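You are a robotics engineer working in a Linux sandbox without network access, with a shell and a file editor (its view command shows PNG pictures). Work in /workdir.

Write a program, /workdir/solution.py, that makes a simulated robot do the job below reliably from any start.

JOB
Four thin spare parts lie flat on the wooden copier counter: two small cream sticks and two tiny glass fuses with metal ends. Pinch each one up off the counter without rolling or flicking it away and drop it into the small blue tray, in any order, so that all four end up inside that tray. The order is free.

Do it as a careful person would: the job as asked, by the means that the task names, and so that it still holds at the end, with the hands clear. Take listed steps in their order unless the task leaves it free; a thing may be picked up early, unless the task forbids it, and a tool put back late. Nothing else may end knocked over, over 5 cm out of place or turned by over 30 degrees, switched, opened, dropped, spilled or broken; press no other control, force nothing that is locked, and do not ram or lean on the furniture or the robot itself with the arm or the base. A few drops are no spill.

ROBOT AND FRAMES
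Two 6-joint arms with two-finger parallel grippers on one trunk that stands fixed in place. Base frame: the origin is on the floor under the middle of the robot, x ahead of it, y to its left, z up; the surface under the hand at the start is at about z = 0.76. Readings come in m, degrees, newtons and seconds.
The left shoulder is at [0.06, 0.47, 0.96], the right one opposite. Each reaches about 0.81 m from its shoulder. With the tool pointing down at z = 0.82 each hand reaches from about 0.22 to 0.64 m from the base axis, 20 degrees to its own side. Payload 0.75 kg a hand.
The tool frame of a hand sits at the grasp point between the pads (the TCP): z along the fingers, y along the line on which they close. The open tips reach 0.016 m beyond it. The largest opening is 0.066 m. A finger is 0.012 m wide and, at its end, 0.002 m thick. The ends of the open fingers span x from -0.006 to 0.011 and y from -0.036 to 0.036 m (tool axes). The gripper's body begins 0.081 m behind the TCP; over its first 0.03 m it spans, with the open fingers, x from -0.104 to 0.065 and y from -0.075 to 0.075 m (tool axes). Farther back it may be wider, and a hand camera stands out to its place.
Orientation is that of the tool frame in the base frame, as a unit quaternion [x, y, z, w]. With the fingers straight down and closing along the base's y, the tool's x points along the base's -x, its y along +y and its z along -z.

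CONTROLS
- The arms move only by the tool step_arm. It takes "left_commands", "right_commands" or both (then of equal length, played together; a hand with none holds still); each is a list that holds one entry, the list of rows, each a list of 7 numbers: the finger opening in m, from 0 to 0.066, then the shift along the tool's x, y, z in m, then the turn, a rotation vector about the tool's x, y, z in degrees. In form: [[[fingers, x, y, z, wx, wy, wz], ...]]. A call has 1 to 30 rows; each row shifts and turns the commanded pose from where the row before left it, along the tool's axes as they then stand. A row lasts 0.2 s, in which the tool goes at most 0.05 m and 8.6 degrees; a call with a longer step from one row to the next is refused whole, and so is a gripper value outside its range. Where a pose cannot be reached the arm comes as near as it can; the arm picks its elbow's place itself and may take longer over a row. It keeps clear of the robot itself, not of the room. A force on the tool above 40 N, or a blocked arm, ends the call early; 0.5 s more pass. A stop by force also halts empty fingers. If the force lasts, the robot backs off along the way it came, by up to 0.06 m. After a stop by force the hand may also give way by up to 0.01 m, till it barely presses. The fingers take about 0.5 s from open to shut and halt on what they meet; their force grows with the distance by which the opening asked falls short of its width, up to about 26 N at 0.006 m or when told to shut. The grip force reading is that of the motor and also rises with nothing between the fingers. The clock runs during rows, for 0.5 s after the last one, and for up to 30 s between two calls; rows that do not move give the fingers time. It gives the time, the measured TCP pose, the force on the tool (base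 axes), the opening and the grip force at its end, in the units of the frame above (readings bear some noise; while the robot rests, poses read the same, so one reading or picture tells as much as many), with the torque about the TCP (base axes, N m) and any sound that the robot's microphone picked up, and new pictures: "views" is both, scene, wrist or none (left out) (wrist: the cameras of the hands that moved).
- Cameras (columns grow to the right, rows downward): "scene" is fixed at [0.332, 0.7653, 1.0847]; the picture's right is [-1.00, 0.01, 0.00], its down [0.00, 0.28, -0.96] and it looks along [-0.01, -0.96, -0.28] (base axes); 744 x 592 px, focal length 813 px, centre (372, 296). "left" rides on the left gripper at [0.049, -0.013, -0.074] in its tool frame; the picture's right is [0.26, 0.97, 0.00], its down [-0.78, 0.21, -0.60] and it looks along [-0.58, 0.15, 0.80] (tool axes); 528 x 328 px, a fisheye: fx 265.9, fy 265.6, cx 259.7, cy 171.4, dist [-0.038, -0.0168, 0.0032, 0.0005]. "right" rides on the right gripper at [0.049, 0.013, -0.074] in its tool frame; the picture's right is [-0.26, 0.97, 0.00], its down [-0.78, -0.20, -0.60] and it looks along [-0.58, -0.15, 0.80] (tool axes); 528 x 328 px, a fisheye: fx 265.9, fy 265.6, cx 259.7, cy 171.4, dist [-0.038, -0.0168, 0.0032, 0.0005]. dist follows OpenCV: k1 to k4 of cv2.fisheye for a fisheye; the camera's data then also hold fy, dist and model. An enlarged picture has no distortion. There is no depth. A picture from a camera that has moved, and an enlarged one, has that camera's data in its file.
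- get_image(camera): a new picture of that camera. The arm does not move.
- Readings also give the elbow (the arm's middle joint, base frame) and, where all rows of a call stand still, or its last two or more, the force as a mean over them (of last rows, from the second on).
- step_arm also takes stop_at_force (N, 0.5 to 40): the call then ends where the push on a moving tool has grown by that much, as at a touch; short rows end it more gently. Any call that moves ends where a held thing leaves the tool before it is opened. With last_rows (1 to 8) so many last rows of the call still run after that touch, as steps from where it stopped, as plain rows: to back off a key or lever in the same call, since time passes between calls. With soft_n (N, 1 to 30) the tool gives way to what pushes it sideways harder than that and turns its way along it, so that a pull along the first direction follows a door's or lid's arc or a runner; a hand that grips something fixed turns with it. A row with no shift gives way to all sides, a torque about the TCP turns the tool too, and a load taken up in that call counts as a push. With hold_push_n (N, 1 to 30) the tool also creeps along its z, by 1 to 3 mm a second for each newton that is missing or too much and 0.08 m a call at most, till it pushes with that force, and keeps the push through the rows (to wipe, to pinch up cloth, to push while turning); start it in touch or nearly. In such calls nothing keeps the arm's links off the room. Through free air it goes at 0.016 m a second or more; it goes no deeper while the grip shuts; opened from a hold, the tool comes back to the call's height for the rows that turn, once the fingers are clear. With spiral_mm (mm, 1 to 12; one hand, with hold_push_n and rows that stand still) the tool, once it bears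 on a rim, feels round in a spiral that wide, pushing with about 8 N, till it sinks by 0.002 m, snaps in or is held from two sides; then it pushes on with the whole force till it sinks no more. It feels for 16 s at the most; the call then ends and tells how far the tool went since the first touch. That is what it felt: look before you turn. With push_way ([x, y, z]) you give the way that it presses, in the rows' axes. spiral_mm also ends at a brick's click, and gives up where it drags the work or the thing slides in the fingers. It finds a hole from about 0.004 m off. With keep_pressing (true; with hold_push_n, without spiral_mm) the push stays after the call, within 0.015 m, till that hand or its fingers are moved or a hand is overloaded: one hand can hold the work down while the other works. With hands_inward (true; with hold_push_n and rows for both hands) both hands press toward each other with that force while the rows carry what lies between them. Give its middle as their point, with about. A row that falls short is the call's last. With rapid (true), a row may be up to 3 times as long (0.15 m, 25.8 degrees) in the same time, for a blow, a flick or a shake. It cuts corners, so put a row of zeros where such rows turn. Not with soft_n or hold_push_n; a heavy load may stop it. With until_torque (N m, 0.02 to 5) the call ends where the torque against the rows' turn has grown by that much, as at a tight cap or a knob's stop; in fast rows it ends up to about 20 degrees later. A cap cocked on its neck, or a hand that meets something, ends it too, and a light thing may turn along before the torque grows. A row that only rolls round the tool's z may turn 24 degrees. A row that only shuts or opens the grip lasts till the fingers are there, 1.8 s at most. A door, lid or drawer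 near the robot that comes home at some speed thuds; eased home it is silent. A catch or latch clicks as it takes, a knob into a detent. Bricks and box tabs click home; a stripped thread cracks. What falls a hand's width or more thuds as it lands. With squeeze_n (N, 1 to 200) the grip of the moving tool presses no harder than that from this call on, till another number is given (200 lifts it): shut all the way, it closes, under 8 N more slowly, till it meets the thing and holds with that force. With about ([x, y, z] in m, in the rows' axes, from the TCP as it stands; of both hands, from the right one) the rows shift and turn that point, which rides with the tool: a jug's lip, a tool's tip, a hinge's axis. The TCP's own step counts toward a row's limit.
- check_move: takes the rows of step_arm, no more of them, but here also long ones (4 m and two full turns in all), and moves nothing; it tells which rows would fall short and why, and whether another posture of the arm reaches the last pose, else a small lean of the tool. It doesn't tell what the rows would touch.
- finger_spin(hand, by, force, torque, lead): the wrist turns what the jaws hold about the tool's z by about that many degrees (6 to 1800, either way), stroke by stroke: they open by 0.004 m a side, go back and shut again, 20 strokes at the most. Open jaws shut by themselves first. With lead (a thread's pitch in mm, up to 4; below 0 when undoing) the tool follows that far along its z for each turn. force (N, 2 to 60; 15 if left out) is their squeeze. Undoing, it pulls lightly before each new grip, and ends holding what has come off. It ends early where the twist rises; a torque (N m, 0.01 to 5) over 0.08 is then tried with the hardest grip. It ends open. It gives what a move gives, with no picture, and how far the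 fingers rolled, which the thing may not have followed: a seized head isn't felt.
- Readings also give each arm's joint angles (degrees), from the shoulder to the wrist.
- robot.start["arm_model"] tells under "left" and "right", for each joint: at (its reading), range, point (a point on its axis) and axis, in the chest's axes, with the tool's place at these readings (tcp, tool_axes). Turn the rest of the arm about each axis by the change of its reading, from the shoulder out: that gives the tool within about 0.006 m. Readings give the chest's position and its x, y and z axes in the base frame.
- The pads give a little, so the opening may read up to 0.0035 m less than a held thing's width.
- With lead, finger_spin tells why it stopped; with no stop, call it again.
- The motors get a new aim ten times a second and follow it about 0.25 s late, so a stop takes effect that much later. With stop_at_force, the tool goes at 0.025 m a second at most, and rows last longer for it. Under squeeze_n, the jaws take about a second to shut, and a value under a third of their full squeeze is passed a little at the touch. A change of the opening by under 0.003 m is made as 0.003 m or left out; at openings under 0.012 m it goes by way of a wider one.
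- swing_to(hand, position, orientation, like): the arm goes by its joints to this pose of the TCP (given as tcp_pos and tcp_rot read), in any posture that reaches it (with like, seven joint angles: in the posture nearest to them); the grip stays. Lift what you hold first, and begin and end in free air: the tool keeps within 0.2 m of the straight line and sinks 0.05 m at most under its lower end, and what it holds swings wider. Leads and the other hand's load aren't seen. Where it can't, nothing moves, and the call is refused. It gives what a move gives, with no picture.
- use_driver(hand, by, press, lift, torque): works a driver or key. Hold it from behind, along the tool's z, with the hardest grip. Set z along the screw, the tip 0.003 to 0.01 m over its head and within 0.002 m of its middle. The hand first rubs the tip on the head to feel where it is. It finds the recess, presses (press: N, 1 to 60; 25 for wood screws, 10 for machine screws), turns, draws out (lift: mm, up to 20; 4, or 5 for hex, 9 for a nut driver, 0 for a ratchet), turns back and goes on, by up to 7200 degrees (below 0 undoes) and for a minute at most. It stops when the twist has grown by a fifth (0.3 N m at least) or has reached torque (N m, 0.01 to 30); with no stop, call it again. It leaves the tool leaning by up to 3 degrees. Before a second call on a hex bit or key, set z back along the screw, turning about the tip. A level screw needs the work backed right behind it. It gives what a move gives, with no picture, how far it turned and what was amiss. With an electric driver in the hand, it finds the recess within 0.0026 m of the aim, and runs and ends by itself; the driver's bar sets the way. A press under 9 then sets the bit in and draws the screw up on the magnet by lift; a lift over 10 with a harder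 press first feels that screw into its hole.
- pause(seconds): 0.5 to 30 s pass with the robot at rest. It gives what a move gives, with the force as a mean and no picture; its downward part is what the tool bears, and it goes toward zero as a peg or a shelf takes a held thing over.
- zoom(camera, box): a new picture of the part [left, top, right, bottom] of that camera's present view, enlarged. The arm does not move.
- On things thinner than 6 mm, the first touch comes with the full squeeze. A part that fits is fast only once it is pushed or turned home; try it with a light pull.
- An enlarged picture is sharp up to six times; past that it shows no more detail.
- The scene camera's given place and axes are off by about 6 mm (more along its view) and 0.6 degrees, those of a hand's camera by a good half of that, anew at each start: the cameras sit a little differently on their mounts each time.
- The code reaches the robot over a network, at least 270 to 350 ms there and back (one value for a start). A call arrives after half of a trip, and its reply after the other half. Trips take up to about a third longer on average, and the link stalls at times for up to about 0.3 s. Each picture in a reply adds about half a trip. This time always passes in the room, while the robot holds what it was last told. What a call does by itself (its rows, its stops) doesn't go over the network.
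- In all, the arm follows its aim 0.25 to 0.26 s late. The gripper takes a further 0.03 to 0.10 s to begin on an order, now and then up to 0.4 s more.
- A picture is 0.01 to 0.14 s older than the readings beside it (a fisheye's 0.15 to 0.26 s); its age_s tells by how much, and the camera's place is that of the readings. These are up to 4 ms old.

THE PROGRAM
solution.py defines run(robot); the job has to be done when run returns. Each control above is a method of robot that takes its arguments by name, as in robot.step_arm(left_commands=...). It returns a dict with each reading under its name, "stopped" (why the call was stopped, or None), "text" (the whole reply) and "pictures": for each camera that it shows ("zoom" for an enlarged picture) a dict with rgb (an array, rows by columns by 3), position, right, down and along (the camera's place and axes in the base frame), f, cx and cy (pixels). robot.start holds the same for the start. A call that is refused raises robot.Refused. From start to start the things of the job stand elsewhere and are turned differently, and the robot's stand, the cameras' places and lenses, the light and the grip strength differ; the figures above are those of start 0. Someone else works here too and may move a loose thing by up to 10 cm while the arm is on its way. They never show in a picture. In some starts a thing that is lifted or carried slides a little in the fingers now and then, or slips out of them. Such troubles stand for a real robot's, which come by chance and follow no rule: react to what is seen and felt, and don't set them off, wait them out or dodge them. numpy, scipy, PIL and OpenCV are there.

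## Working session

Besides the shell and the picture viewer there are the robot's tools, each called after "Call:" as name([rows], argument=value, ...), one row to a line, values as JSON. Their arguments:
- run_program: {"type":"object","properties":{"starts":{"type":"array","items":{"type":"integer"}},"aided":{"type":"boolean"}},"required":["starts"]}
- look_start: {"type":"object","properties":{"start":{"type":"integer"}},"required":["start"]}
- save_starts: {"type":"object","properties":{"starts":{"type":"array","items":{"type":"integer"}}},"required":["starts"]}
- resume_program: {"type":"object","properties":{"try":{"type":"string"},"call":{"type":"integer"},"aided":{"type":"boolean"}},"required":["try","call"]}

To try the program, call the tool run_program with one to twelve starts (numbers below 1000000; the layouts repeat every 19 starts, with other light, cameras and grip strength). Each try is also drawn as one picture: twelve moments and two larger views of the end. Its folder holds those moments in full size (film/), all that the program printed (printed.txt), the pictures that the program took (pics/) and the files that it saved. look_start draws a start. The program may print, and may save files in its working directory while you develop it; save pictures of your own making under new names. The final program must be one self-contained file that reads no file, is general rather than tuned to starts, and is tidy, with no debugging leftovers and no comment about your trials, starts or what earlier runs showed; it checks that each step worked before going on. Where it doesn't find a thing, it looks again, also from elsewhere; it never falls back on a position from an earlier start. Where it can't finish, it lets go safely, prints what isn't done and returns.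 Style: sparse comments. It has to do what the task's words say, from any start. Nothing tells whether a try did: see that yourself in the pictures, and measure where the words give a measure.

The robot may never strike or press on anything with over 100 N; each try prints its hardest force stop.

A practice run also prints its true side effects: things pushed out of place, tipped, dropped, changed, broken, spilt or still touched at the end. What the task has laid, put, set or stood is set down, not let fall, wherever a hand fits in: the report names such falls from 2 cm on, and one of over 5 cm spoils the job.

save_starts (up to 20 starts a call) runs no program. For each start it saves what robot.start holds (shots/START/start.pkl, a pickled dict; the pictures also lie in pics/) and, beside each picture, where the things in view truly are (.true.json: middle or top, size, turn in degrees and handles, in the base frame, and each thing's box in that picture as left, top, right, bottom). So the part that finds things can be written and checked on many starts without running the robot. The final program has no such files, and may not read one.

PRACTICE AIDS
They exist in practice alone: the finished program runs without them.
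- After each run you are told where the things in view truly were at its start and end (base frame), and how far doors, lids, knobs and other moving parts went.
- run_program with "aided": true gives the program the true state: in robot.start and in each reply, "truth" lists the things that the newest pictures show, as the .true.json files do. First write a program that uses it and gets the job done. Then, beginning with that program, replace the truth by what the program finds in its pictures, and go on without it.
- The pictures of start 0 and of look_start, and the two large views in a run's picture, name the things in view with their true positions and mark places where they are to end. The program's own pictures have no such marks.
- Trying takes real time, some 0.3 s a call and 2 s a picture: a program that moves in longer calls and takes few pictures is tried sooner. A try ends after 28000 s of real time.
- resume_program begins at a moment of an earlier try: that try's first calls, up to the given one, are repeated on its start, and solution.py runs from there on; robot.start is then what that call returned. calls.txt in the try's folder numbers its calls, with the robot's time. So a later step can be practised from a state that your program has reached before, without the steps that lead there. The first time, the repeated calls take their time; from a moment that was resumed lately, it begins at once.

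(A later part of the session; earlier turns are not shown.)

```bash
cd /workdir; cat src/a_head.py src/b_vision.py
```

```text
"""Pinch two sticks and two fuses off the counter and drop them into the blue tray.

The tray is the gauge for each hand's camera, the fingertips are measured in the
same camera, and every pinch is lined up by sight and finished by touch.
"""
from contextlib import suppress
from dataclasses import dataclass
from itertools import product

import cv2
import numpy as np
from scipy.ndimage import binary_erosion, distance_transform_edt
from scipy.optimize import least_squares
from scipy.spatial.transform import Rotation as Rot

COUNTER = 0.76
AREA = np.array([[0.22, -0.50], [0.72, 0.46]])
PARTS = 4
SIZES = {"stick": np.array([0.040, 0.008, 0.004]), "fuse": np.array([0.032, 0.0065, 0.0065])}
END_PINCH_COST = {"stick": 9, "fuse": 3}
TRAY_HALF = np.array([0.065, 0.050])
TRAY_CORNER, TRAY_WALL, TRAY_FLOOR, TRAY_RIM = 0.008, 0.008, 0.004, 0.020

OPEN, SQUEEZES, FIRM_PUSH = 0.066, (10, 20), 16
TRAVEL, CARRY = 0.12, 0.045
EASY_REACH, FULL_REACH = 0.555, 0.584
UPPER_ARM, FOREARM, HAND = 0.3059, 0.2999, 0.1997
PINCH_POINT = np.array([0.005, 0.0, 0.016])
# How far each joint rests from its command after rising and after falling, and the least turn back that counts.
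LAG_RISING = np.radians([-0.13, -1.9, -0.45, -0.1, 0.0, -0.07])
LAG_FALLING = np.radians([0.17, 0.35, 0.05, 0.1, 0.3, 0.3])
REVERSAL = np.radians([0.12, 0.6, 0.8, 0.5, 0.5, 0.5])
# Round by round: where the left hand hovers to search (x, y, height, yaw), and how doubtful a find may be.
ROUNDS = [([(0.34, 0.10, 0.22, 0.0), (0.34, 0.28, 0.22, 0.0)], 0.75),
          ([(0.42, 0.15, 0.20, 0.0), (0.42, 0.32, 0.20, 0.0)], 0.9),
          ([(0.50, 0.06, 0.18, -0.6), (0.33, 0.04, 0.20, -0.9),
            (0.33, 0.22, 0.20, -0.6), (0.46, 0.34, 0.20, 0.5)], 1.1),
          ([(0.40, 0.06, 0.18, 0.4), (0.52, 0.20, 0.18, 0.0), (0.34, 0.36, 0.18, 0.4)], 1.4)]
# Heights that a thing beside a part may have, and how likely each one is taken to be.
CLUTTER = ((0.04, 1.0), (0.07, 0.3), (0.095, 0.15))
UP = np.array([0.0, 0.0, 1.0])
DOWN = Rot.from_quat([0, 1, 0, 0])


class Setback(Exception):
    """A step didn't work out."""


def unit(angle):
    return np.stack([np.cos(angle), np.sin(angle)], -1)


def turn2(angle):
    return np.array([unit(angle), unit(angle + np.pi / 2)]).T


def swing(angle):
    return Rot.from_rotvec(np.multiply.outer(angle, UP))


def wrap(angle, period=2 * np.pi):
    return (angle + period / 2) % period - period / 2


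def above(xy, height=0.0):
    xy = np.asarray(xy, float)
    return np.concatenate([xy, np.full(xy.shape[:-1] + (1,), COUNTER + height)], -1)


def grid(centre, half, step, yaw=0.0):
    u, v = (np.arange(-round(h / step), round(h / step) + 1) * step for h in half)
    return centre + np.dstack(np.meshgrid(u, v, indexing="ij")) @ turn2(yaw).T


def box_distance(xy, centre, yaw, half, corner=0.0):
    """Signed distance from points to a rounded rectangle."""
    d = np.abs((xy - centre) @ turn2(yaw)) - half + corner
    return np.linalg.norm(np.maximum(d, 0), axis=-1) + np.minimum(d.max(-1), 0) - corner


def hull_distance(corners, points):
    """Signed distance from points to the convex hull of the corners."""
    a = corners[cv2.convexHull(corners.astype(np.float32), returnPoints=False)[:, 0]]
    edge = np.roll(a, -1, 0) - a
    length = np.linalg.norm(edge, axis=1)
    keep = length > 1e-6 * length.max()
    normal = edge[keep, ::-1] * [1, -1] / length[keep, None]
    return (points @ normal.T - (a[keep] * normal).sum(1)).max(-1)


def finger_points(opening, side, heights):
    """Points on one finger, in the hand frame (the tool's axes, origin between the tips)."""
    return np.array([[x, side * (opening / 2 + y), -h] for h in heights
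                     for x in np.linspace(0.005 + 0.17 * h, -0.005 - min(0.5 * h, 0.035), 4)
                     for y in (0.1 * h, 0.0015 + min(0.5 * h, 0.028))])


@dataclass(eq=False)
class Part:
    xy: np.ndarray
    yaw: float
    kind: str
    misfit: float = 0.0
    level: float = 0.0

    @property
    def size(self):
        return SIZES[self.kind]

    def distance(self, xy):
        return box_distance(xy, self.xy, self.yaw, self.size[:2] / 2)

    def points(self):
        outline = np.array(list(product(np.linspace(-0.5, 0.5, 7), (-0.5, 0.5)))) * self.size[:2]
        return above(self.xy + outline @ turn2(self.yaw).T, self.level)


@dataclass
class Try:
    arm: object
    xy: np.ndarray
    yaw: float = np.nan


@dataclass(eq=False)
class Tray:
    xy: np.ndarray
    yaw: float

    def distance(self, xy):
        return box_distance(xy, self.xy, self.yaw, TRAY_HALF, TRAY_CORNER)

    def shift(self, other):
        """About how far its corners lie from those of another pose."""
        return np.linalg.norm(self.xy - other.xy) + 0.05 * abs(wrap(self.yaw - other.yaw, np.pi))

    def place(self, part):
        """A part given in the tray's frame, in the base frame."""
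        return Part(self.xy + turn2(self.yaw) @ part.xy, self.yaw + part.yaw, part.kind)

    def bears(self, part):
        """Whether the part's middle is over the rim."""
        return abs(self.distance(part.xy) + TRAY_WALL / 2) < 0.007

    def hull(self):
        points = []
        for z, inset in ((0, 0.0026), (0.0008, 0.0008), (0.0026, 0), (0.0174, 0), (0.0192, 0.0008), (0.02, 0.0026)):
            for k, signs in enumerate(((1, 1), (-1, 1), (-1, -1), (1, -1))):
                arc = unit(np.pi / 2 * (k + np.linspace(0, 1, 5))) * (TRAY_CORNER - inset)
                points.append(above(self.xy + (signs * (TRAY_HALF - TRAY_CORNER) + arc) @ turn2(self.yaw).T, z))
        return np.vstack(points)


class View:
    """A picture with its camera's pose; 'fingers' are point sets that hide the room."""

    def __init__(self, picture, position=None, axes=None, fingers=()):
        self.picture, self.rgb, self.fingers = picture, picture["rgb"], fingers
        self.position = np.array(picture["position"]) if position is None else position
        self.axes = np.array([picture[k] for k in ("right", "down", "along")]).T if axes is None else axes

    def project(self, points):
        p, q = self.picture, (points - self.position) @ self.axes
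        r = np.maximum(np.hypot(q[..., 0], q[..., 1]), 1e-9)
        if p.get("model") == "fisheye":
            angle = np.minimum(np.arctan2(r, q[..., 2]), 1.4)
            scale = angle * (1 + sum(k * angle ** (2 * i + 2) for i, k in enumerate(p["dist"]))) / r
        else:
            scale = 1 / np.maximum(q[..., 2], 1e-3)
        return q[..., :2] * scale[..., None] * [p["f"], p.get("fy", p["f"])] + [p["cx"], p["cy"]]

    def lowered(self, level):
        """The view in which this level stands in for the counter."""
        return View(self.picture, self.position - UP * level, self.axes, [f - UP * level for f in self.fingers])

    def rays(self, points):
        q = (points - self.position) @ self.axes
        return q[..., :2] / np.maximum(q[..., 2:], 1e-3)

    def sample(self, points):
        """Colours at a grid of points, and which of them the camera really sees."""
        uv, rays = self.project(points), self.rays(points)
        seen = ((uv > 1) & (uv < np.array(self.rgb.shape[1::-1]) - 1)).all(-1) & (np.linalg.norm(rays, axis=-1) < 1.5)
        for finger in self.fingers:
            seen &= hull_distance(self.rays(finger), rays) > 0.01
        return pixels(self.rgb, uv), seen

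    def box(self, points):
        """The part of the picture that holds these points."""
        uv, size = self.project(points), np.array(self.rgb.shape[1::-1])
        low = np.clip(uv.min(0), 0, size - 40)
        return [int(k) for k in (*low, *np.clip(uv.max(0), low + 40, size))]


def pixels(image, uv):
    uv = (uv - 0.5).astype(np.float32)
    return cv2.remap(image.astype(np.float32), uv[..., 0], uv[..., 1], cv2.INTER_LINEAR,
                     borderMode=cv2.BORDER_REPLICATE)


def is_blue(rgb):
    return (rgb[..., 2] > 1.35 * rgb[..., 0] + 6) & (rgb[..., 2] > 1.2 * rgb[..., 1])


def is_wood(rgb):
    r, g, b = np.moveaxis(rgb, -1, 0)
    return (b < 0.55 * r) & (g < 0.8 * r) & (g > b) & (r > 45)


def top_view(view, xy, height=0.003):
    """Brightness (played down, as shadows change it), blue over red and green over red on a level grid."""
    rgb, seen = view.sample(above(xy, height))
    r, g, b = np.moveaxis(np.log(rgb + 10), -1, 0)
    image = np.stack([0.15 * (r + g + b), b - r, g - r], -1)
    if seen.any():
        image[~seen] = np.median(image[seen], 0)
    return image, seen


def bar_response(image):
    """How much a short pale bar at each millimetre differs from what lies on its four sides."""
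    size = image.shape[1::-1]
    side = int(np.hypot(*size)) + 1
    best, best_yaw = np.zeros((2,) + image.shape[:2], np.float32)
    for yaw in range(0, 180, 10):
        warp = cv2.getRotationMatrix2D(((size[0] - 1) / 2, (size[1] - 1) / 2), -yaw, 1)
        warp[:, 2] += (side - np.array(size)) / 2
        turned = cv2.warpAffine(image, warp, (side, side), borderMode=cv2.BORDER_REPLICATE)
        core, flank, end = (cv2.blur(turned, k) for k in ((5, 19), (2, 19), (5, 3)))
        flanks = [np.roll(flank, k, 1) for k in (-7, 6)]
        sides = [np.linalg.norm(core - f, axis=-1) for f in flanks]
        ends = [np.linalg.norm(core - np.roll(end, k, 0), axis=-1) for k in (-23, 23)]
        score = np.minimum(np.minimum(*sides), 0.7 * np.minimum(*ends) + 0.3 * np.maximum(*ends))
        on_wood = np.logical_or(*((f[..., 1] < core[..., 1] - 0.2) & (core[..., 0] > f[..., 0] - 0.03) for f in flanks))
        score *= on_wood & (core[..., 1] > -0.8) & (core[..., 1] < 0)
        score = cv2.warpAffine(score, warp, size, flags=cv2.INTER_LINEAR | cv2.WARP_INVERSE_MAP)
        best_yaw[score > best] = np.radians(yaw)
        best = np.maximum(best, score)
    return best, best_yaw


def edge_pair(profile, step):
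    """Middle and spacing of the two edges of a pale band at the profile's centre."""
    smooth = cv2.GaussianBlur(profile, (1, 0), 0, sigmaY=0.0004 / step)
    slope = np.gradient(smooth, axis=0)
    into, out = (np.linalg.norm(slope, axis=1) * np.where(way * slope.sum(1) > 0, 1, 0.3) for way in (1, -1))
    at = (np.arange(len(profile)) - (len(profile) - 1) / 2) * step
    spacing, middle = at[None] - at[:, None], (at[None] + at[:, None]) / 2
    score = (np.outer(into, out) + 1e-9) * ((spacing >= 0.003) & (spacing <= 0.014) & (abs(middle) <= 0.003))
    i = np.unravel_index(score.argmax(), score.shape)
    return middle[i], spacing[i]


def measure_part(view, xy, yaw, kind=None, step=0.00025):
    """Exact pose and kind of a bar, and how far it is from the size and colour of that kind."""
    def patch():
        return top_view(view, grid(xy, (0.03, 0.012), step, yaw))

    def span(middle, at, half):
        return slice(middle + round((at - half) / step), middle + round((at + half) / step) + 1)

    m, n, arm = round(0.03 / step), round(0.012 / step), 0.005
    for _ in range(4):
        image, seen = patch()
        (a, wa), (b, wb) = (edge_pair(image[span(m, s, arm)].mean(0), step) for s in (-arm, arm))
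        xy, yaw, width = xy + unit(yaw + np.pi / 2) * (a + b) / 2, yaw + 0.4 * (b - a) / arm, (wa + wb) / 2
        image, seen = patch()
        along = image[:, span(n, 0, 0.0015)].mean(1)
        flanks = [image[:, span(n, s * (width / 2 + 0.002), 0.0005)].mean(1) for s in (-1, 1)]
        contrast = np.minimum(*(np.linalg.norm(along - f, axis=1) for f in flanks))
        full, body = np.median(contrast[span(m, 0, 0.006)]), np.median(along[span(m, 0, 0.006)], 0)
        changes = np.cumsum(np.linalg.norm(along - body, axis=1) > 0.15)
        inside = np.where(changes == changes[m], 1, np.minimum(contrast / max(full, 0.05), 1)) - 0.45
        low, high = m - np.cumsum(inside[m::-1]).argmax(), m + np.cumsum(inside[m:]).argmax()
        xy, length = xy + unit(yaw) * ((low + high) / 2 - m) * step, (high - low) * step
        arm = float(np.clip(length / 4 - 0.001, 0.004, 0.008))
    ground = min((np.median(f, 0) for f in flanks), key=lambda colour: colour[1])
    red = (body[0] - ground[0]) / 0.45 - (body[1:] - ground[1:]).sum() / 3
    ray = above(xy) - view.position
    lengthwise, crosswise = ray[:2] @ turn2(yaw) / -ray[2]
    plain = (changes == changes[m]).sum() * step
    hidden = [not seen[span(end, 0, 0.001), n].all() for end in np.clip([low, high], 4, 2 * m - 4)]
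    part = Part(xy, wrap(yaw, np.pi), kind or ("stick" if red + 20 * (plain - 0.03) > 0.32 else "fuse"))
    size, fuse = part.size, part.kind == "fuse"
    # Seen aslant, the near end face adds to the length; metal ends may mirror the wood and be lost.
    missing, end_face = size[0] - length, size[2] * abs(lengthwise)
    if any(hidden) and 0 < missing < 0.6 * size[0]:
        part.xy = xy + unit(yaw) * (hidden[1] - hidden[0]) * missing / 2
        missing = min(missing, 0.004)
    else:
        part.xy = xy - unit(yaw) * np.sign(lengthwise) * np.clip(missing + end_face, 0, end_face) / 2
        missing = max(missing - 0.002 * fuse, -missing - end_face, 0)
    apparent = 0.006 * np.hypot(1, crosswise) if fuse else size[1] + size[2] * abs(crosswise)
    blur = np.linalg.norm(ray) / view.picture["f"]
    mottled = image[span(m, 0, 0.007), span(n, 0, 0.0015), 0].std() / (0.25 if fuse else 0.11)
    part.misfit = max(missing / (0.005 + 3 * blur), abs(width - apparent) / (0.002 + 2 * blur), mottled,
                      0.3 / max(full, 0.01), abs(body[1] + 0.33) / 0.3, -red / 0.3, (0.0055 - width) / 0.0015)
    part.dbg = (length * 1000, width * 1000, full, red, body[1], ground[1], hidden[0] + hidden[1], mottled, plain * 1000, abs(lengthwise), max(np.linalg.norm(along[span(m, s, 0.002)] - body, axis=1).mean() for s in (-0.013, 0.013)))
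    return part


def sharp_edges(image, seen):
    slopes = np.gradient(cv2.GaussianBlur(image * np.float32([2, 1, 1]), (0, 0), 0.8), axis=(0, 1))
    edges = np.linalg.norm(np.concatenate(slopes, -1), axis=-1) > 0.075
    return edges & (cv2.erode(seen.astype(np.uint8), np.ones((7, 7))) > 0)


def find_parts(view, centre, half, kind=None, level=0.0):
    """The bars that lie beside bare counter; the test is milder where a known kind is followed."""
    view, xy = view.lowered(level), grid(centre, half, 0.001)
    image, seen = top_view(view, xy)
    response, yaws = bar_response(image)
    response[~seen] = 0
    bare = seen & (image[..., 1] < -0.6) & ~sharp_edges(image, seen)
    bare = 0.001 * cv2.distanceTransform(np.pad(bare, 1).astype(np.uint8), cv2.DIST_L2, 5)[1:-1, 1:-1]
    parts = []
    for _ in range(40):
        i = np.unravel_index(response.argmax(), response.shape)
        if response[i] < 0.22:
            break
        part = measure_part(view, xy[i], float(yaws[i]), kind)
        part.level = level
        response[box_distance(xy, xy[i], yaws[i], np.array([0.016, 0.004])) < 0] = 0
        if not kind:
            part.misfit = max(part.misfit, 0.01 / bare[part.distance(xy) < bare + 0.005].max(initial=0.001))
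        part.dbg += (1000 * bare[part.distance(xy) < bare + 0.005].max(initial=0),)
        if part.misfit < (1.5 if kind else 1) and all(p.distance(part.xy) > 0.001 for p in parts):
            parts.append(part)
            response[part.distance(xy) < 0.001] = 0
    return parts


def match_tray(view, guess=None, step=0.002):
    """Rough pose of the tray from its colour; what the camera can't see is left to the guess."""
    xy = grid(AREA.mean(0), np.ptp(AREA, axis=0) / 2, step)
    rgb, seen = view.sample(above(xy, TRAY_RIM / 2))
    blue = is_blue(rgb) & seen
    if blue.sum() * step ** 2 < 0.002:
        return None
    evidence = blue.astype(np.float32) - (is_wood(rgb) & seen)
    local, best = grid(np.zeros(2), (0.082, 0.082), step), (0.15, None)
    for yaw in np.radians(np.arange(-88, 92, 4)) + (guess.yaw if guess else 0):
        shape = (Tray(np.zeros(2), yaw).distance(local) < 0).astype(np.float32)
        score = cv2.filter2D(evidence, -1, shape / shape.sum(), borderType=cv2.BORDER_CONSTANT)
        if guess:
            score -= 0.5 * np.minimum(np.linalg.norm(xy - guess.xy, axis=-1), 0.1)
            score -= 0.02 * abs(wrap(yaw - guess.yaw, np.pi))
        i = np.unravel_index(score.argmax(), score.shape)
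        if score[i] > best[0]:
            best = score[i], Tray(xy[i], yaw)
    return best[1]


def tray_outline(view, tray):
    """Pixels where the tray's blue meets the counter."""
    blue = cv2.morphologyEx(is_blue(view.rgb.astype(np.float32)).astype(np.uint8), cv2.MORPH_OPEN, np.ones((3, 3)))
    corners = view.project(tray.hull())
    contours = [c[:, 0] + 0.5 for c in cv2.findContours(blue, cv2.RETR_EXTERNAL, cv2.CHAIN_APPROX_NONE)[0]
                if len(c) > 40 and hull_distance(corners, c[:, 0].mean(0)) < 0]
    if not contours:
        return np.zeros((0, 2))
    points = np.vstack(contours)
    tangent = np.vstack([np.roll(c, -4, 0) - np.roll(c, 4, 0) for c in contours])
    normal = tangent[:, ::-1] * [-1, 1] / np.maximum(np.linalg.norm(tangent, axis=1), 1)[:, None]
    convex = hull_distance(points, points) > -3
    points, normal = points[convex][::3], normal[convex][::3]
    across = pixels(view.rgb, points[:, None] + np.linspace(-4, 4, 33)[:, None] * normal[:, None])
    blueness = across[..., 2] - across[..., 0]
    inner, outer = blueness[:, :3].mean(1), blueness[:, -3:].mean(1)
    share = np.clip((blueness - outer[:, None]) / np.maximum(inner - outer, 1)[:, None], 0, 1)
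    points = points + normal * (0.25 * (share.sum(1) - 0.5) - 4)[:, None]
    framed = ((points > 5) & (points < np.array(blue.shape[::-1]) - 5)).all(1)
    return points[framed & (inner > 10) & (outer < -30)]


def robust_fit(residuals, start):
    for loss, scale in (("soft_l1", 2.0), ("cauchy", 0.4)):
        fit = least_squares(residuals, start, loss=loss, f_scale=scale, x_scale=0.01, max_nfev=60)
        start = fit.x
    return fit


def find_tray(view, guess=None):
    rough = match_tray(view, guess)
    outline = tray_outline(view, rough) if rough else ()
    if len(outline) < 20:
        return None

    def tray(x):
        return Tray(rough.xy + x[:2], rough.yaw + 10 * x[2])

    def residuals(x):
        return np.r_[hull_distance(view.project(tray(x).hull()), outline), 100 * x]

    turns = [0] if guess else np.radians([0, 60, -60]) / 10
    return tray(min((robust_fit(residuals, [0, 0, turn]) for turn in turns), key=lambda fit: fit.cost).x)


def gauge_by_tray(view, pivot, rough):
    """The camera's tilt about the pivot, its rise and the tray that explain the outline; None if unclear."""
    outline = tray_outline(view, rough)
    if len(outline) < 100:
        return None

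    def model(x):
        tilt = Rot.from_rotvec([5 * x[0], 5 * x[1], 0])
        position = pivot + tilt.apply(view.position - pivot) + UP * x[2]
        camera = View(view.picture, position, tilt.as_matrix() @ view.axes)
        return tilt, camera, Tray(rough.xy + x[3:5], rough.yaw + 10 * x[5])

    def residuals(x):
        _, camera, tray = model(x)
        return hull_distance(camera.project(tray.hull()), outline)

    fit = robust_fit(residuals, np.zeros(6))
    tilt, camera, tray = model(fit.x)
    fitted = outline[np.abs(fit.fun) < 0.8]
    if len(fitted) < 0.7 * len(outline) or tilt.magnitude() > 0.2 or abs(fit.x[2]) > 0.03:
        return None
    middles = camera.project(above(tray.xy + unit(np.arange(4) * np.pi / 2) * TRAY_HALF @ turn2(tray.yaw).T, TRAY_RIM))
    gaps = np.linalg.norm(middles[:, None] - fitted, axis=-1).min(1)
    sides = (gaps < 0.3 * np.linalg.norm(middles[1] - middles[3])).sum()
    return (tilt, fit.x[2], tray) if sides >= 3 else None


def tray_contents(view, tray, step=0.001):
    """The parts that lie in the tray, in the tray's frame."""
    local = grid(np.zeros(2), TRAY_HALF - 0.004, step)
    floor = above(tray.xy + local @ turn2(tray.yaw).T, TRAY_FLOOR + 0.003)
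    rgb, seen = view.sample(floor)
    seen &= hull_distance(view.rays(tray.hull()), view.rays(floor)) < -0.01
    if not seen.any():
        return []
    blueness = np.log((rgb[..., 2] + 10) / (rgb[..., 0] + 10))
    pale = (seen & (blueness < 0.35 * np.median(blueness[seen]))).astype(np.float32)
    unexplained, around, parts = pale.copy(), grid(np.zeros(2), (0.022, 0.022), step), []
    yaws = np.radians(np.arange(0, 180, 5))

    def cover(*half):
        bars = (np.float32(box_distance(around, np.zeros(2), yaw, np.array(half)) <= 0) for yaw in yaws)
        image = unexplained + 0.3 * pale
        return np.array([cv2.filter2D(image, -1, bar / bar.sum(), borderType=cv2.BORDER_CONSTANT) for bar in bars])

    while len(parts) < PARTS:
        core = cover(0.016, 0.002)
        score = np.where(core > 0.9, core + cover(0.021, 0.005), 0)
        if not score.any():
            break
        k, i, j = np.unravel_index(score.argmax(), score.shape)
        parts.append(Part(local[i, j], yaws[k], "stick"))
        unexplained[parts[-1].distance(local) < 0.002] = 0
    return parts


def lens_by_fingertips(view, opening, step=0.0001):
    """The camera's place in the hand frame, from a view posed in that frame; None if unclear."""
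    corners = []
    for side in (-1, 1):
        corner = np.array([0.005, side * opening / 2])
        plane = grid(corner, (0.018, 0.018), step)
        rgb, seen = view.sample(np.dstack([plane, np.zeros(plane.shape[:2])]))
        wedge = finger_points(opening, side, (0, 0.03)) - view.position
        wedge = view.position[:2] - wedge[:, :2] * view.position[2] / wedge[:, 2:]
        local = grid(corner, (0.007, 0.007), step)
        distance = hull_distance(wedge, local)
        band = (np.abs(distance) < 0.0008) & (np.linalg.norm(local - corner, axis=-1) < 0.007)
        inward = (local - corner)[band & (distance <= 0)].mean(0)
        left = (local - corner) @ [-inward[1], inward[0]] > 0
        finger = np.median(rgb[rgb.max(-1) <= np.percentile(rgb.max(-1), 10)], 0)
        image, score = np.log((rgb + 10) / (finger + 10)).max(-1), 1
        for edge in (band & left, band & ~left):
            outside, inside = edge & (distance > 0), edge & (distance <= 0)
            shape = (outside / outside.sum() - inside / inside.sum()).astype(np.float32)
            score *= np.sqrt(np.maximum(cv2.matchTemplate(image, shape, cv2.TM_CCORR), 0))
        i = np.unravel_index(score.argmax(), score.shape)
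        centre = tuple(k + len(local) // 2 for k in i)
        if score[i] < 0.35 or not seen[centre]:
            return None
        corners.append(plane[centre])
    scale = opening / (corners[1][1] - corners[0][1])
    position = np.r_[0.005, 0, 0] - (np.r_[np.mean(corners, 0), 0] - view.position) * scale
    level = abs(corners[1][0] - corners[0][0]) < 0.0005 + 0.02 * opening
    return position if level and np.linalg.norm(position - view.position) < 0.014 else None


def front_edge(edges, seen):
    """Offset and heading of the nearest long straight edge on the robot's side; both point sets are about a part."""
    lines, offsets = [(-1.0, 0.0, 0.0)], np.arange(-0.0705, 0, 0.001)
    for yaw in np.radians(np.arange(-6, 7)):
        hits, total = (np.histogram(points @ unit(yaw), offsets)[0] for points in (edges, seen))
        lines += [(at, share, yaw) for at, share in zip(offsets, hits / np.maximum(total, 80)) if share > 0.7]
    return max(lines)[::2]


class Clutter:
    """The bare counter round a part, up to the first sharp edge that isn't the tray's, a part's or its own."""
    HALF, STEP = 0.07, 0.001

    def __init__(self, view, centre, parts, tray):
        self.centre = centre
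        xy = grid(centre, (self.HALF, self.HALF), self.STEP)
        image, seen = top_view(view, xy, 0.0)
        edges, seen = sharp_edges(image, seen), binary_erosion(seen, iterations=4)
        edges &= hull_distance(view.rays(tray.hull()), view.rays(above(xy))) > 0.03
        self.front = front_edge(xy[edges & seen] - centre, xy[seen] - centre)
        edges &= self.support(xy) > 0.004
        for part in parts:
            edges &= part.distance(xy) > 0.005
        edges = cv2.dilate(edges.astype(np.uint8), np.ones((2, 2)))
        middle = len(xy) // 2
        spokes = middle + np.arange(2 * middle)[:, None] * unit(np.radians(np.arange(360)))[:, None]
        hits = cv2.remap(edges, *np.float32(spokes).transpose(2, 0, 1), cv2.INTER_NEAREST)
        hits[:, -1] = 1
        free = cv2.fillPoly(np.zeros_like(edges), [np.int32(spokes[np.arange(360), hits.argmax(1)].round())], 1)
        nearest_seen = distance_transform_edt(~seen, return_indices=True)[1]
        free &= free[tuple(nearest_seen)]
        inner, outer = (cv2.distanceTransform(mask, cv2.DIST_L2, 5) for mask in (free, 1 - free))
        self.map = np.clip(inner - outer, -middle, middle) * self.STEP

    def support(self, xy):
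        """How far inside the counter's front edge the points lie."""
        offset, yaw = self.front
        return (xy - self.centre) @ unit(yaw) - offset

    def room(self, xy):
        i = np.clip(np.rint((xy - self.centre + self.HALF) / self.STEP).astype(int), 0, len(self.map) - 1)
        return self.map[i[..., 0], i[..., 1]]

    def blocks(self, start, goal):
        """Whether the way leads closer to something than it starts."""
        way = np.linspace(start[:2], goal[:2], 60)
        room = self.room(way[np.abs(way - self.centre).max(1) < self.HALF])
        return len(room) > 0 and room.min() < min(room[0] - 0.003, 0.025)
```

```bash
cd /workdir; cat src/c_arm.py src/d_plan.py
```

```text
class Arm:
    """One arm. Its hand's pose is the true one: the readings, set right by the gauge."""

    def __init__(self, robot, side):
        self.robot, self.side, self.sign = robot, side, 1 if side == "left" else -1
        self.shoulder = np.array([0.06, 0.47 * self.sign, 0.96])
        self.twist, self.rise = Rot.identity(), 0.0
        self.lens = np.array([0.049, -0.013 * self.sign, -0.0735]) - PINCH_POINT
        mount = Rot.align_vectors([[0.256 * self.sign, 0.9667, 0], [-0.577, 0.153 * self.sign, 0.802]], [[1, 0, 0], UP])
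        self.mount = mount[0].as_matrix()
        self.way = np.zeros(6)
        self.picture = robot.start["pictures"][side]
        self.read(robot.start)
        self.command, self.opening = self.reading, OPEN
        self.tray, self.lens_found = None, False

    def read(self, reply):
        self.reading = np.array(reply[f"{self.side}_tcp_pos"]), Rot.from_quat(reply[f"{self.side}_tcp_rot"])
        self.width, self.push = reply[f"{self.side}_grip_width"], reply[f"{self.side}_force"][2]

    def wrist(self, position, rotation):
        return position - HAND * rotation.apply(UP) - self.shoulder

    def joints(self, position, rotation):
        x, y, z = self.wrist(position, rotation)
        reach = min(np.linalg.norm([x, y, z]), UPPER_ARM + FOREARM - 0.001)
        bend = np.arccos((reach ** 2 - UPPER_ARM ** 2 - FOREARM ** 2) / (2 * UPPER_ARM * FOREARM))
        lift = np.arctan2(z, np.hypot(x, y)) + np.arctan2(FOREARM * np.sin(bend), UPPER_ARM + FOREARM * np.cos(bend))
        forearm = Rot.from_euler("ZY", [np.arctan2(y, x), bend - lift])
        wrist = (forearm.inv() * rotation * Rot.from_euler("y", -np.pi / 2)).as_euler("XYX")
        return np.array([np.arctan2(y, x), lift, bend, *wrist])

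    def pose(self, joints):
        waist, lift, bend = joints[:3]
        out, up = UPPER_ARM * unit(lift) + FOREARM * unit(lift - bend)
        rotation = Rot.from_euler("ZY", [waist, bend - lift]) * Rot.from_euler("XYX", joints[3:])
        rotation = rotation * Rot.from_euler("y", np.pi / 2)
        return self.shoulder + np.r_[out * unit(waist), up] + HAND * rotation.apply(UP), rotation

    def error(self, position, rotation):
        """How the hand is turned from its reading; this swings along with the waist."""
        wrist = self.wrist(position, rotation)
        waist = swing(np.arctan2(wrist[..., 1], wrist[..., 0]))
        return waist * self.twist * waist.inv()

    def correct(self, turn, rise):
        wrist = self.wrist(*self.reading)
        waist = swing(np.arctan2(wrist[1], wrist[0]))
        self.twist, self.rise = waist.inv() * turn * waist * self.twist, self.rise + rise

    def hand(self):
        rotation = self.error(*self.reading) * self.reading[1]
        return self.reading[0] + UP * self.rise + rotation.apply(PINCH_POINT), rotation

    def reading_for(self, tip, rotation):
        position, read = tip - UP * self.rise - rotation.apply(PINCH_POINT), rotation
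        for _ in range(3):
            read = self.error(position, read).inv() * rotation
        return position, read

    def reach(self, tip, rotation):
        return np.linalg.norm(self.wrist(*self.reading_for(tip, rotation)), axis=-1)

    def bearing(self, point):
        return np.arctan2(point[..., 1] - self.shoulder[1], point[..., 0] - self.shoulder[0])

    def outward(self, tip, angle):
        """The turn that points the fingers away from the shoulder."""
        axis = swing(self.bearing(tip)).apply([0, -1, 0])
        return Rot.from_rotvec(axis * np.asarray(angle)[..., None])

    def eased(self, tip, rotation):
        """The rotation, leaned outward as far as an easy reach needs."""
        for angle in np.radians(np.arange(0, 50, 2)):
            leaned = self.outward(tip, angle) * rotation
            if self.reach(tip, leaned) < EASY_REACH:
                return leaned
        raise Setback("it is out of reach")

    def follow(self, poses, opening=None, rest=0, **options):
        self.opening = self.opening if opening is None else float(np.clip(opening, 0, OPEN))
        rows, (position, rotation) = [], self.command
        for goal, goal_rotation in poses:
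            shift, turn = goal - position, (rotation.inv() * goal_rotation).as_rotvec()
            count = int(max(np.linalg.norm(shift) / 0.045, np.linalg.norm(turn) / 0.14)) + 1
            for _ in range(count):
                step = np.r_[rotation.inv().apply(shift / count), np.degrees(turn / count)]
                rows.append([self.opening, *step.tolist()])
                rotation = rotation * Rot.from_rotvec(turn / count)
            position = goal
        rows += [[self.opening] + [0.0] * 6] * rest
        for first in range(0, len(rows), 30):
            reply = self.robot.step_arm(**{f"{self.side}_commands": [rows[first:first + 30]]}, **options)
            self.read(reply)
            if reply["stopped"]:
                self.command, self.way = self.reading, np.zeros(6)
                raise Setback(f"the {self.side} arm was stopped: {reply['stopped']}")
        self.command = position, rotation

    def move(self, tip, rotation, opening=None, pace=0.03):
        """Go straight to a hand pose, leading each joint by the lag that its friction gives it."""
        ends = self.reading, self.reading_for(tip, rotation)
        first, last = (self.joints(*end) for end in ends)
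        start, goal = (p + r.apply(PINCH_POINT) for p, r in ends)
        count = int(max(np.linalg.norm(goal - start) / pace, np.abs(last - first).max() / 0.12)) + 1
        poses, farthest, lag = [], first, first - self.joints(*self.command)
        for share in np.arange(1, count + 1) / count:
            turned = self.pose(first + share * (last - first))[1]
            joints = self.joints(start + share * (goal - start) - turned.apply(PINCH_POINT), turned)
            way = np.sign(joints - farthest)
            back = (way != self.way) & (np.abs(joints - farthest) > REVERSAL)
            self.way[back], lag[back] = way[back], np.where(way > 0, LAG_RISING, LAG_FALLING)[back]
            farthest = np.where(way == self.way, joints, farthest)
            poses.append(self.pose(joints - lag))
        self.follow(poses, opening, rest=int(count > 2))

    def sink(self, tip, rotation, depth):
        """A small step down that also makes up most of the sideways miss."""
        now = self.hand()[0]
        self.move(now + np.r_[0.7 * (tip - now)[:2], -depth], rotation, pace=0.006)

    def ease_off(self, height):
        self.follow([(self.command[0] + UP * height, self.command[1])])

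    def lift(self, height):
        tip, rotation = self.hand()
        if tip[2] < COUNTER + 0.025:
            clear = tip + rotation.apply(UP) * (COUNTER + 0.03 - tip[2]) / rotation.apply(UP)[2]
            self.move(clear, rotation, pace=0.008)
            tip = clear
        if tip[2] < COUNTER + height - 0.01:
            tip = above(tip[:2], height)
            self.move(tip, self.eased(tip, rotation), pace=0.02)

    def travel(self, tip, rotation, opening=None):
        """Go to a pose by way of a safe height."""
        self.lift(TRAVEL)
        over = above(tip[:2], max(TRAVEL, tip[2] - COUNTER))
        self.move(over, self.eased(over, rotation), opening)
        if abs(self.width - self.opening) > 0.004:
            self.follow([], rest=2)
        if tip[2] < over[2] - 0.002:
            self.move(tip, rotation, pace=0.02)

    def overlook(self, xy, height, yaw):
        """Hover with open fingers so that the camera has this spot in the clear part of its view."""
        for angle in np.radians(np.arange(0, 50, 2)):
            rotation = self.outward(above(xy), angle) * swing(yaw) * DOWN
            ray, lens = rotation.apply([-0.3, 0, 1]), rotation.apply(self.lens)
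            tip = above(xy - lens[:2] + ray[:2] * (height + lens[2]) / ray[2], height)
            if self.reach(tip, rotation) < EASY_REACH:
                return self.travel(tip, rotation, OPEN)
        raise Setback("it can't be looked at from above")

    def view(self, picture):
        tip, rotation = self.hand()
        knuckles = [[0.017, self.width / 2 + 0.055, -0.065], [-0.04, self.width / 2 + 0.055, -0.075]]
        fingers = [np.vstack([finger_points(self.width, side, (0, 0.056, 0.075)), np.multiply(knuckles, [1, side, 1])])
                   for side in (-1, 1)]
        return View(picture, tip + rotation.apply(self.lens), rotation.as_matrix() @ self.mount,
                    [tip + rotation.apply(finger) for finger in fingers])

    def zoom(self, points):
        reply = self.robot.zoom(camera=self.side, box=self.view(self.picture).box(points))
        return self.view(reply["pictures"]["zoom"])

    def look(self, xy, half):
        return self.zoom(above(grid(xy, np.broadcast_to(half, 2), np.min(half) / 2).reshape(-1, 2)))

    def find_lens(self):
        if self.lens_found:
            return
        tip, rotation = self.hand()
        around = list(product((-0.016, 0.022), (-self.width / 2 - 0.016, self.width / 2 + 0.016), (0,)))
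        picture = self.zoom(tip + rotation.apply(around)).picture
        lens = lens_by_fingertips(View(picture, self.lens, self.mount), self.width)
        if lens is not None:
            self.lens, self.lens_found = lens, True


def hand_points(opening):
    """Points on the fingers and under the rails and cameras, and the extra room that each one asks for."""
    heights = (0, 0.004, 0.008, 0.012, 0.016, 0.02, 0.026, 0.033, 0.042, 0.056, 0.075)
    body = [*product((-0.03, 0.03), (-0.078, 0, 0.078), (-0.09,)), *product((0.065,), (-0.035, 0.035), (-0.08,)),
            *product((-0.109,), (-0.075, 0, 0.075), (-0.1,))]
    points = np.vstack([finger_points(opening, -1, heights), finger_points(opening, 1, heights), body])
    return points, -0.06 * points[:, 2]


def clearance(points, tray, parts=(), hollow=False):
    height = points[..., 2] - COUNTER
    beside = tray.distance(points[..., :2])
    gap = np.maximum(np.maximum(beside, -beside - TRAY_WALL) if hollow else beside, height - TRAY_RIM)
    for part in parts:
        gap = np.minimum(gap, np.maximum(part.distance(points[..., :2]), height - part.size[2] - 0.004))
    return gap


def shortfall(gap, wanted):
    return np.maximum(wanted - gap, 0) / 0.001


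def crowding(points, extra, clutter):
    """The cost of coming near things whose height isn't known."""
    room, cost = clutter.room(points[..., :2]), 0
    for height, weight in CLUTTER:
        gap = (np.maximum(room, points[..., 2] - COUNTER - height) - extra).min(1)
        cost += 30 * weight * np.log1p(0.005 * shortfall(gap, 0.005 * weight) ** 2)
    return cost


def strain(arm, tips, rotations):
    """The cost of reaching these poses; infinite where the arm can't."""
    reach = arm.reach(tips, rotations)
    ahead = rotations.apply([-1, 0, 0])
    spin = np.abs(wrap(np.arctan2(ahead[:, 1], ahead[:, 0]) - arm.bearing(tips)))
    outward, sideways, _ = swing(-arm.bearing(tips)).apply(rotations.apply(UP)).T
    cost = (outward / np.where(outward > 0, 0.35, 0.2)) ** 2 + (sideways / 0.3) ** 2
    cost += 0.5 * (spin / (np.pi / 2)) ** 2 + 0.1 * shortfall(-reach, -EASY_REACH)
    return np.where((reach < FULL_REACH) & (spin < np.radians(150)), cost, np.inf)


@dataclass
class Pinch:
    yaw: float
    skew: float
    tilt: Rot
    offset: np.ndarray
    width: float
    opening: float
    cost: float

    def holds(self, width):
        return max(self.width - 0.006, 0.002) < width < self.width + 0.003

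    def pose(self, part, height=0.0):
        """The hand's pose for this part, drawn back along the fingers to a height."""
        heading = swing(self.yaw + wrap(part.yaw - self.yaw, np.pi / 2))
        rotation = heading * self.tilt
        along = rotation.apply(UP)
        return above(part.xy) + heading.apply(self.offset) + along * height / along[2], rotation


def plan_pinch(arm, part, others, clutter=None, failed=()):
    """The best pinch by the part's sides or ends, shunning the yaws that failed; None if none is safe."""
    best = None
    for skew, quarter, play in product((0, 0.2, -0.2, 0.4, -0.4, 0.7, -0.7), range(4), (0.014, 0.009)):
        yaw, by_ends = part.yaw + quarter * np.pi / 2, quarter % 2
        least = END_PINCH_COST[part.kind] * by_ends + 2 * (play < 0.01) + 10 * abs(skew)
        least += 4 * sum(abs(wrap(yaw - f)) < 0.5 for f in failed)
        if (by_ends and skew) or (best and best.cost <= least):
            continue
        width = part.size[1 - by_ends]
        opening = (width + play + 0.006 * by_ends) / np.cos(skew) + 0.01 * np.tan(abs(skew))
        shifts = np.linspace(-1, 1, 5) * 0.003 if by_ends else np.linspace(-1, 1, 7) * (part.size[0] / 2 - 0.008)
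        most_roll = np.arcsin(0.8 * part.size[2] / (width + opening))
        lean, roll, shift = np.array(list(product(np.radians(np.arange(-30, 46, 5)),
                                                  np.linspace(-1, 1, 3 if by_ends else 5) * most_roll, shifts))).T
        tilts = swing(skew) * Rot.from_euler("YX", np.c_[-lean, roll]) * DOWN
        offsets = np.c_[np.outer(shift, [1, 0]) + np.outer(0.003 * np.clip(lean / 0.26, -1, 1), unit(skew)),
                        0.005 * np.abs(np.sin(lean)) + opening / 2 * np.abs(np.sin(roll))]
        tips, rotations = above(part.xy) + swing(yaw).apply(offsets), swing(yaw) * tilts
        cost = least + strain(arm, tips, rotations) + 2 * (roll / most_roll) ** 2
        cost += (1 + 3 * by_ends) * (shift / shifts[-1]) ** 2
        points, extra = hand_points(opening)
        sight = np.linspace(0.2 * arm.lens, arm.lens, 5)
        points, sight = (tips[:, None] + p @ rotations.as_matrix().transpose(0, 2, 1) for p in (points, sight))
        cost += 0.015 * shortfall(sight[:, -1, 2] - COUNTER, 0.063) ** 2  # a low camera misjudges the range
        gap = (clearance(points, arm.tray, others) - extra).min(1)
        cost += np.where(gap > -0.004, 0.5 * shortfall(gap, 0.005) ** 2, np.inf)
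        if clutter:
            footing = np.maximum(clutter.support(points[..., :2]), points[..., 2] - COUNTER).min(1)
            cost += crowding(points, extra, clutter) + 0.5 * crowding(sight, 0, clutter)
            cost += 3 * shortfall(footing, 0.002) ** 2
        i = cost.argmin()
        if cost[i] < (best.cost if best else np.inf):
            best = Pinch(yaw, skew, tilts[int(i)], offsets[i], width, opening, cost[i])
    return best


def plan_release(arm, held, opening, inside):
    """The hand's pose that has the held points just over a free spot of the tray's floor."""
    spots = grid(arm.tray.xy, TRAY_HALF - 0.025, 0.012, arm.tray.yaw).reshape(-1, 2)
    ahead = arm.hand()[1].apply([-1, 0, 0])
    now = np.arctan2(ahead[1], ahead[0])
    hand, extra = hand_points(opening)
    best = np.inf, None
    for yaw, lean in product(now + np.radians(np.arange(-180, 180, 15)), np.radians(np.arange(-10, 41, 5))):
        rotation = arm.outward(above(arm.tray.xy), lean) * swing(yaw) * DOWN
        load, points = rotation.apply(held), rotation.apply(hand)
        height = TRAY_FLOOR + 0.005 - min(load[:, 2].min(), points[:, 2].min())
        tips = above(spots - load[:, :2].mean(0), height)
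        cost = strain(arm, tips, Rot.concatenate([rotation] * len(tips)))
        cost += 200 * (height + load[:, 2].mean()) + 0.3 * abs(wrap(yaw - now))
        if cost.min() > best[0]:
            continue
        wall = np.minimum((clearance(tips[:, None] + points, arm.tray, hollow=True) - extra).min(1),
                          -TRAY_WALL - arm.tray.distance((tips[:, None] + load)[..., :2]).max(1))
        cost += np.where(wall > 0.002, 0.1 * shortfall(wall, 0.011) ** 2, np.inf)
        low = tips[:, None, :2] + np.vstack([load, points[hand[:, 2] == 0]])[:, :2]
        for part in inside:
            cost += 0.04 * shortfall(arm.tray.place(part).distance(low).min(1), 0.008) ** 2
        if cost.min() < best[0]:
            best = cost.min(), (tips[cost.argmin()], rotation)
    if best[1] is None:
        raise Setback("the tray is out of reach")
    return best[1]
```

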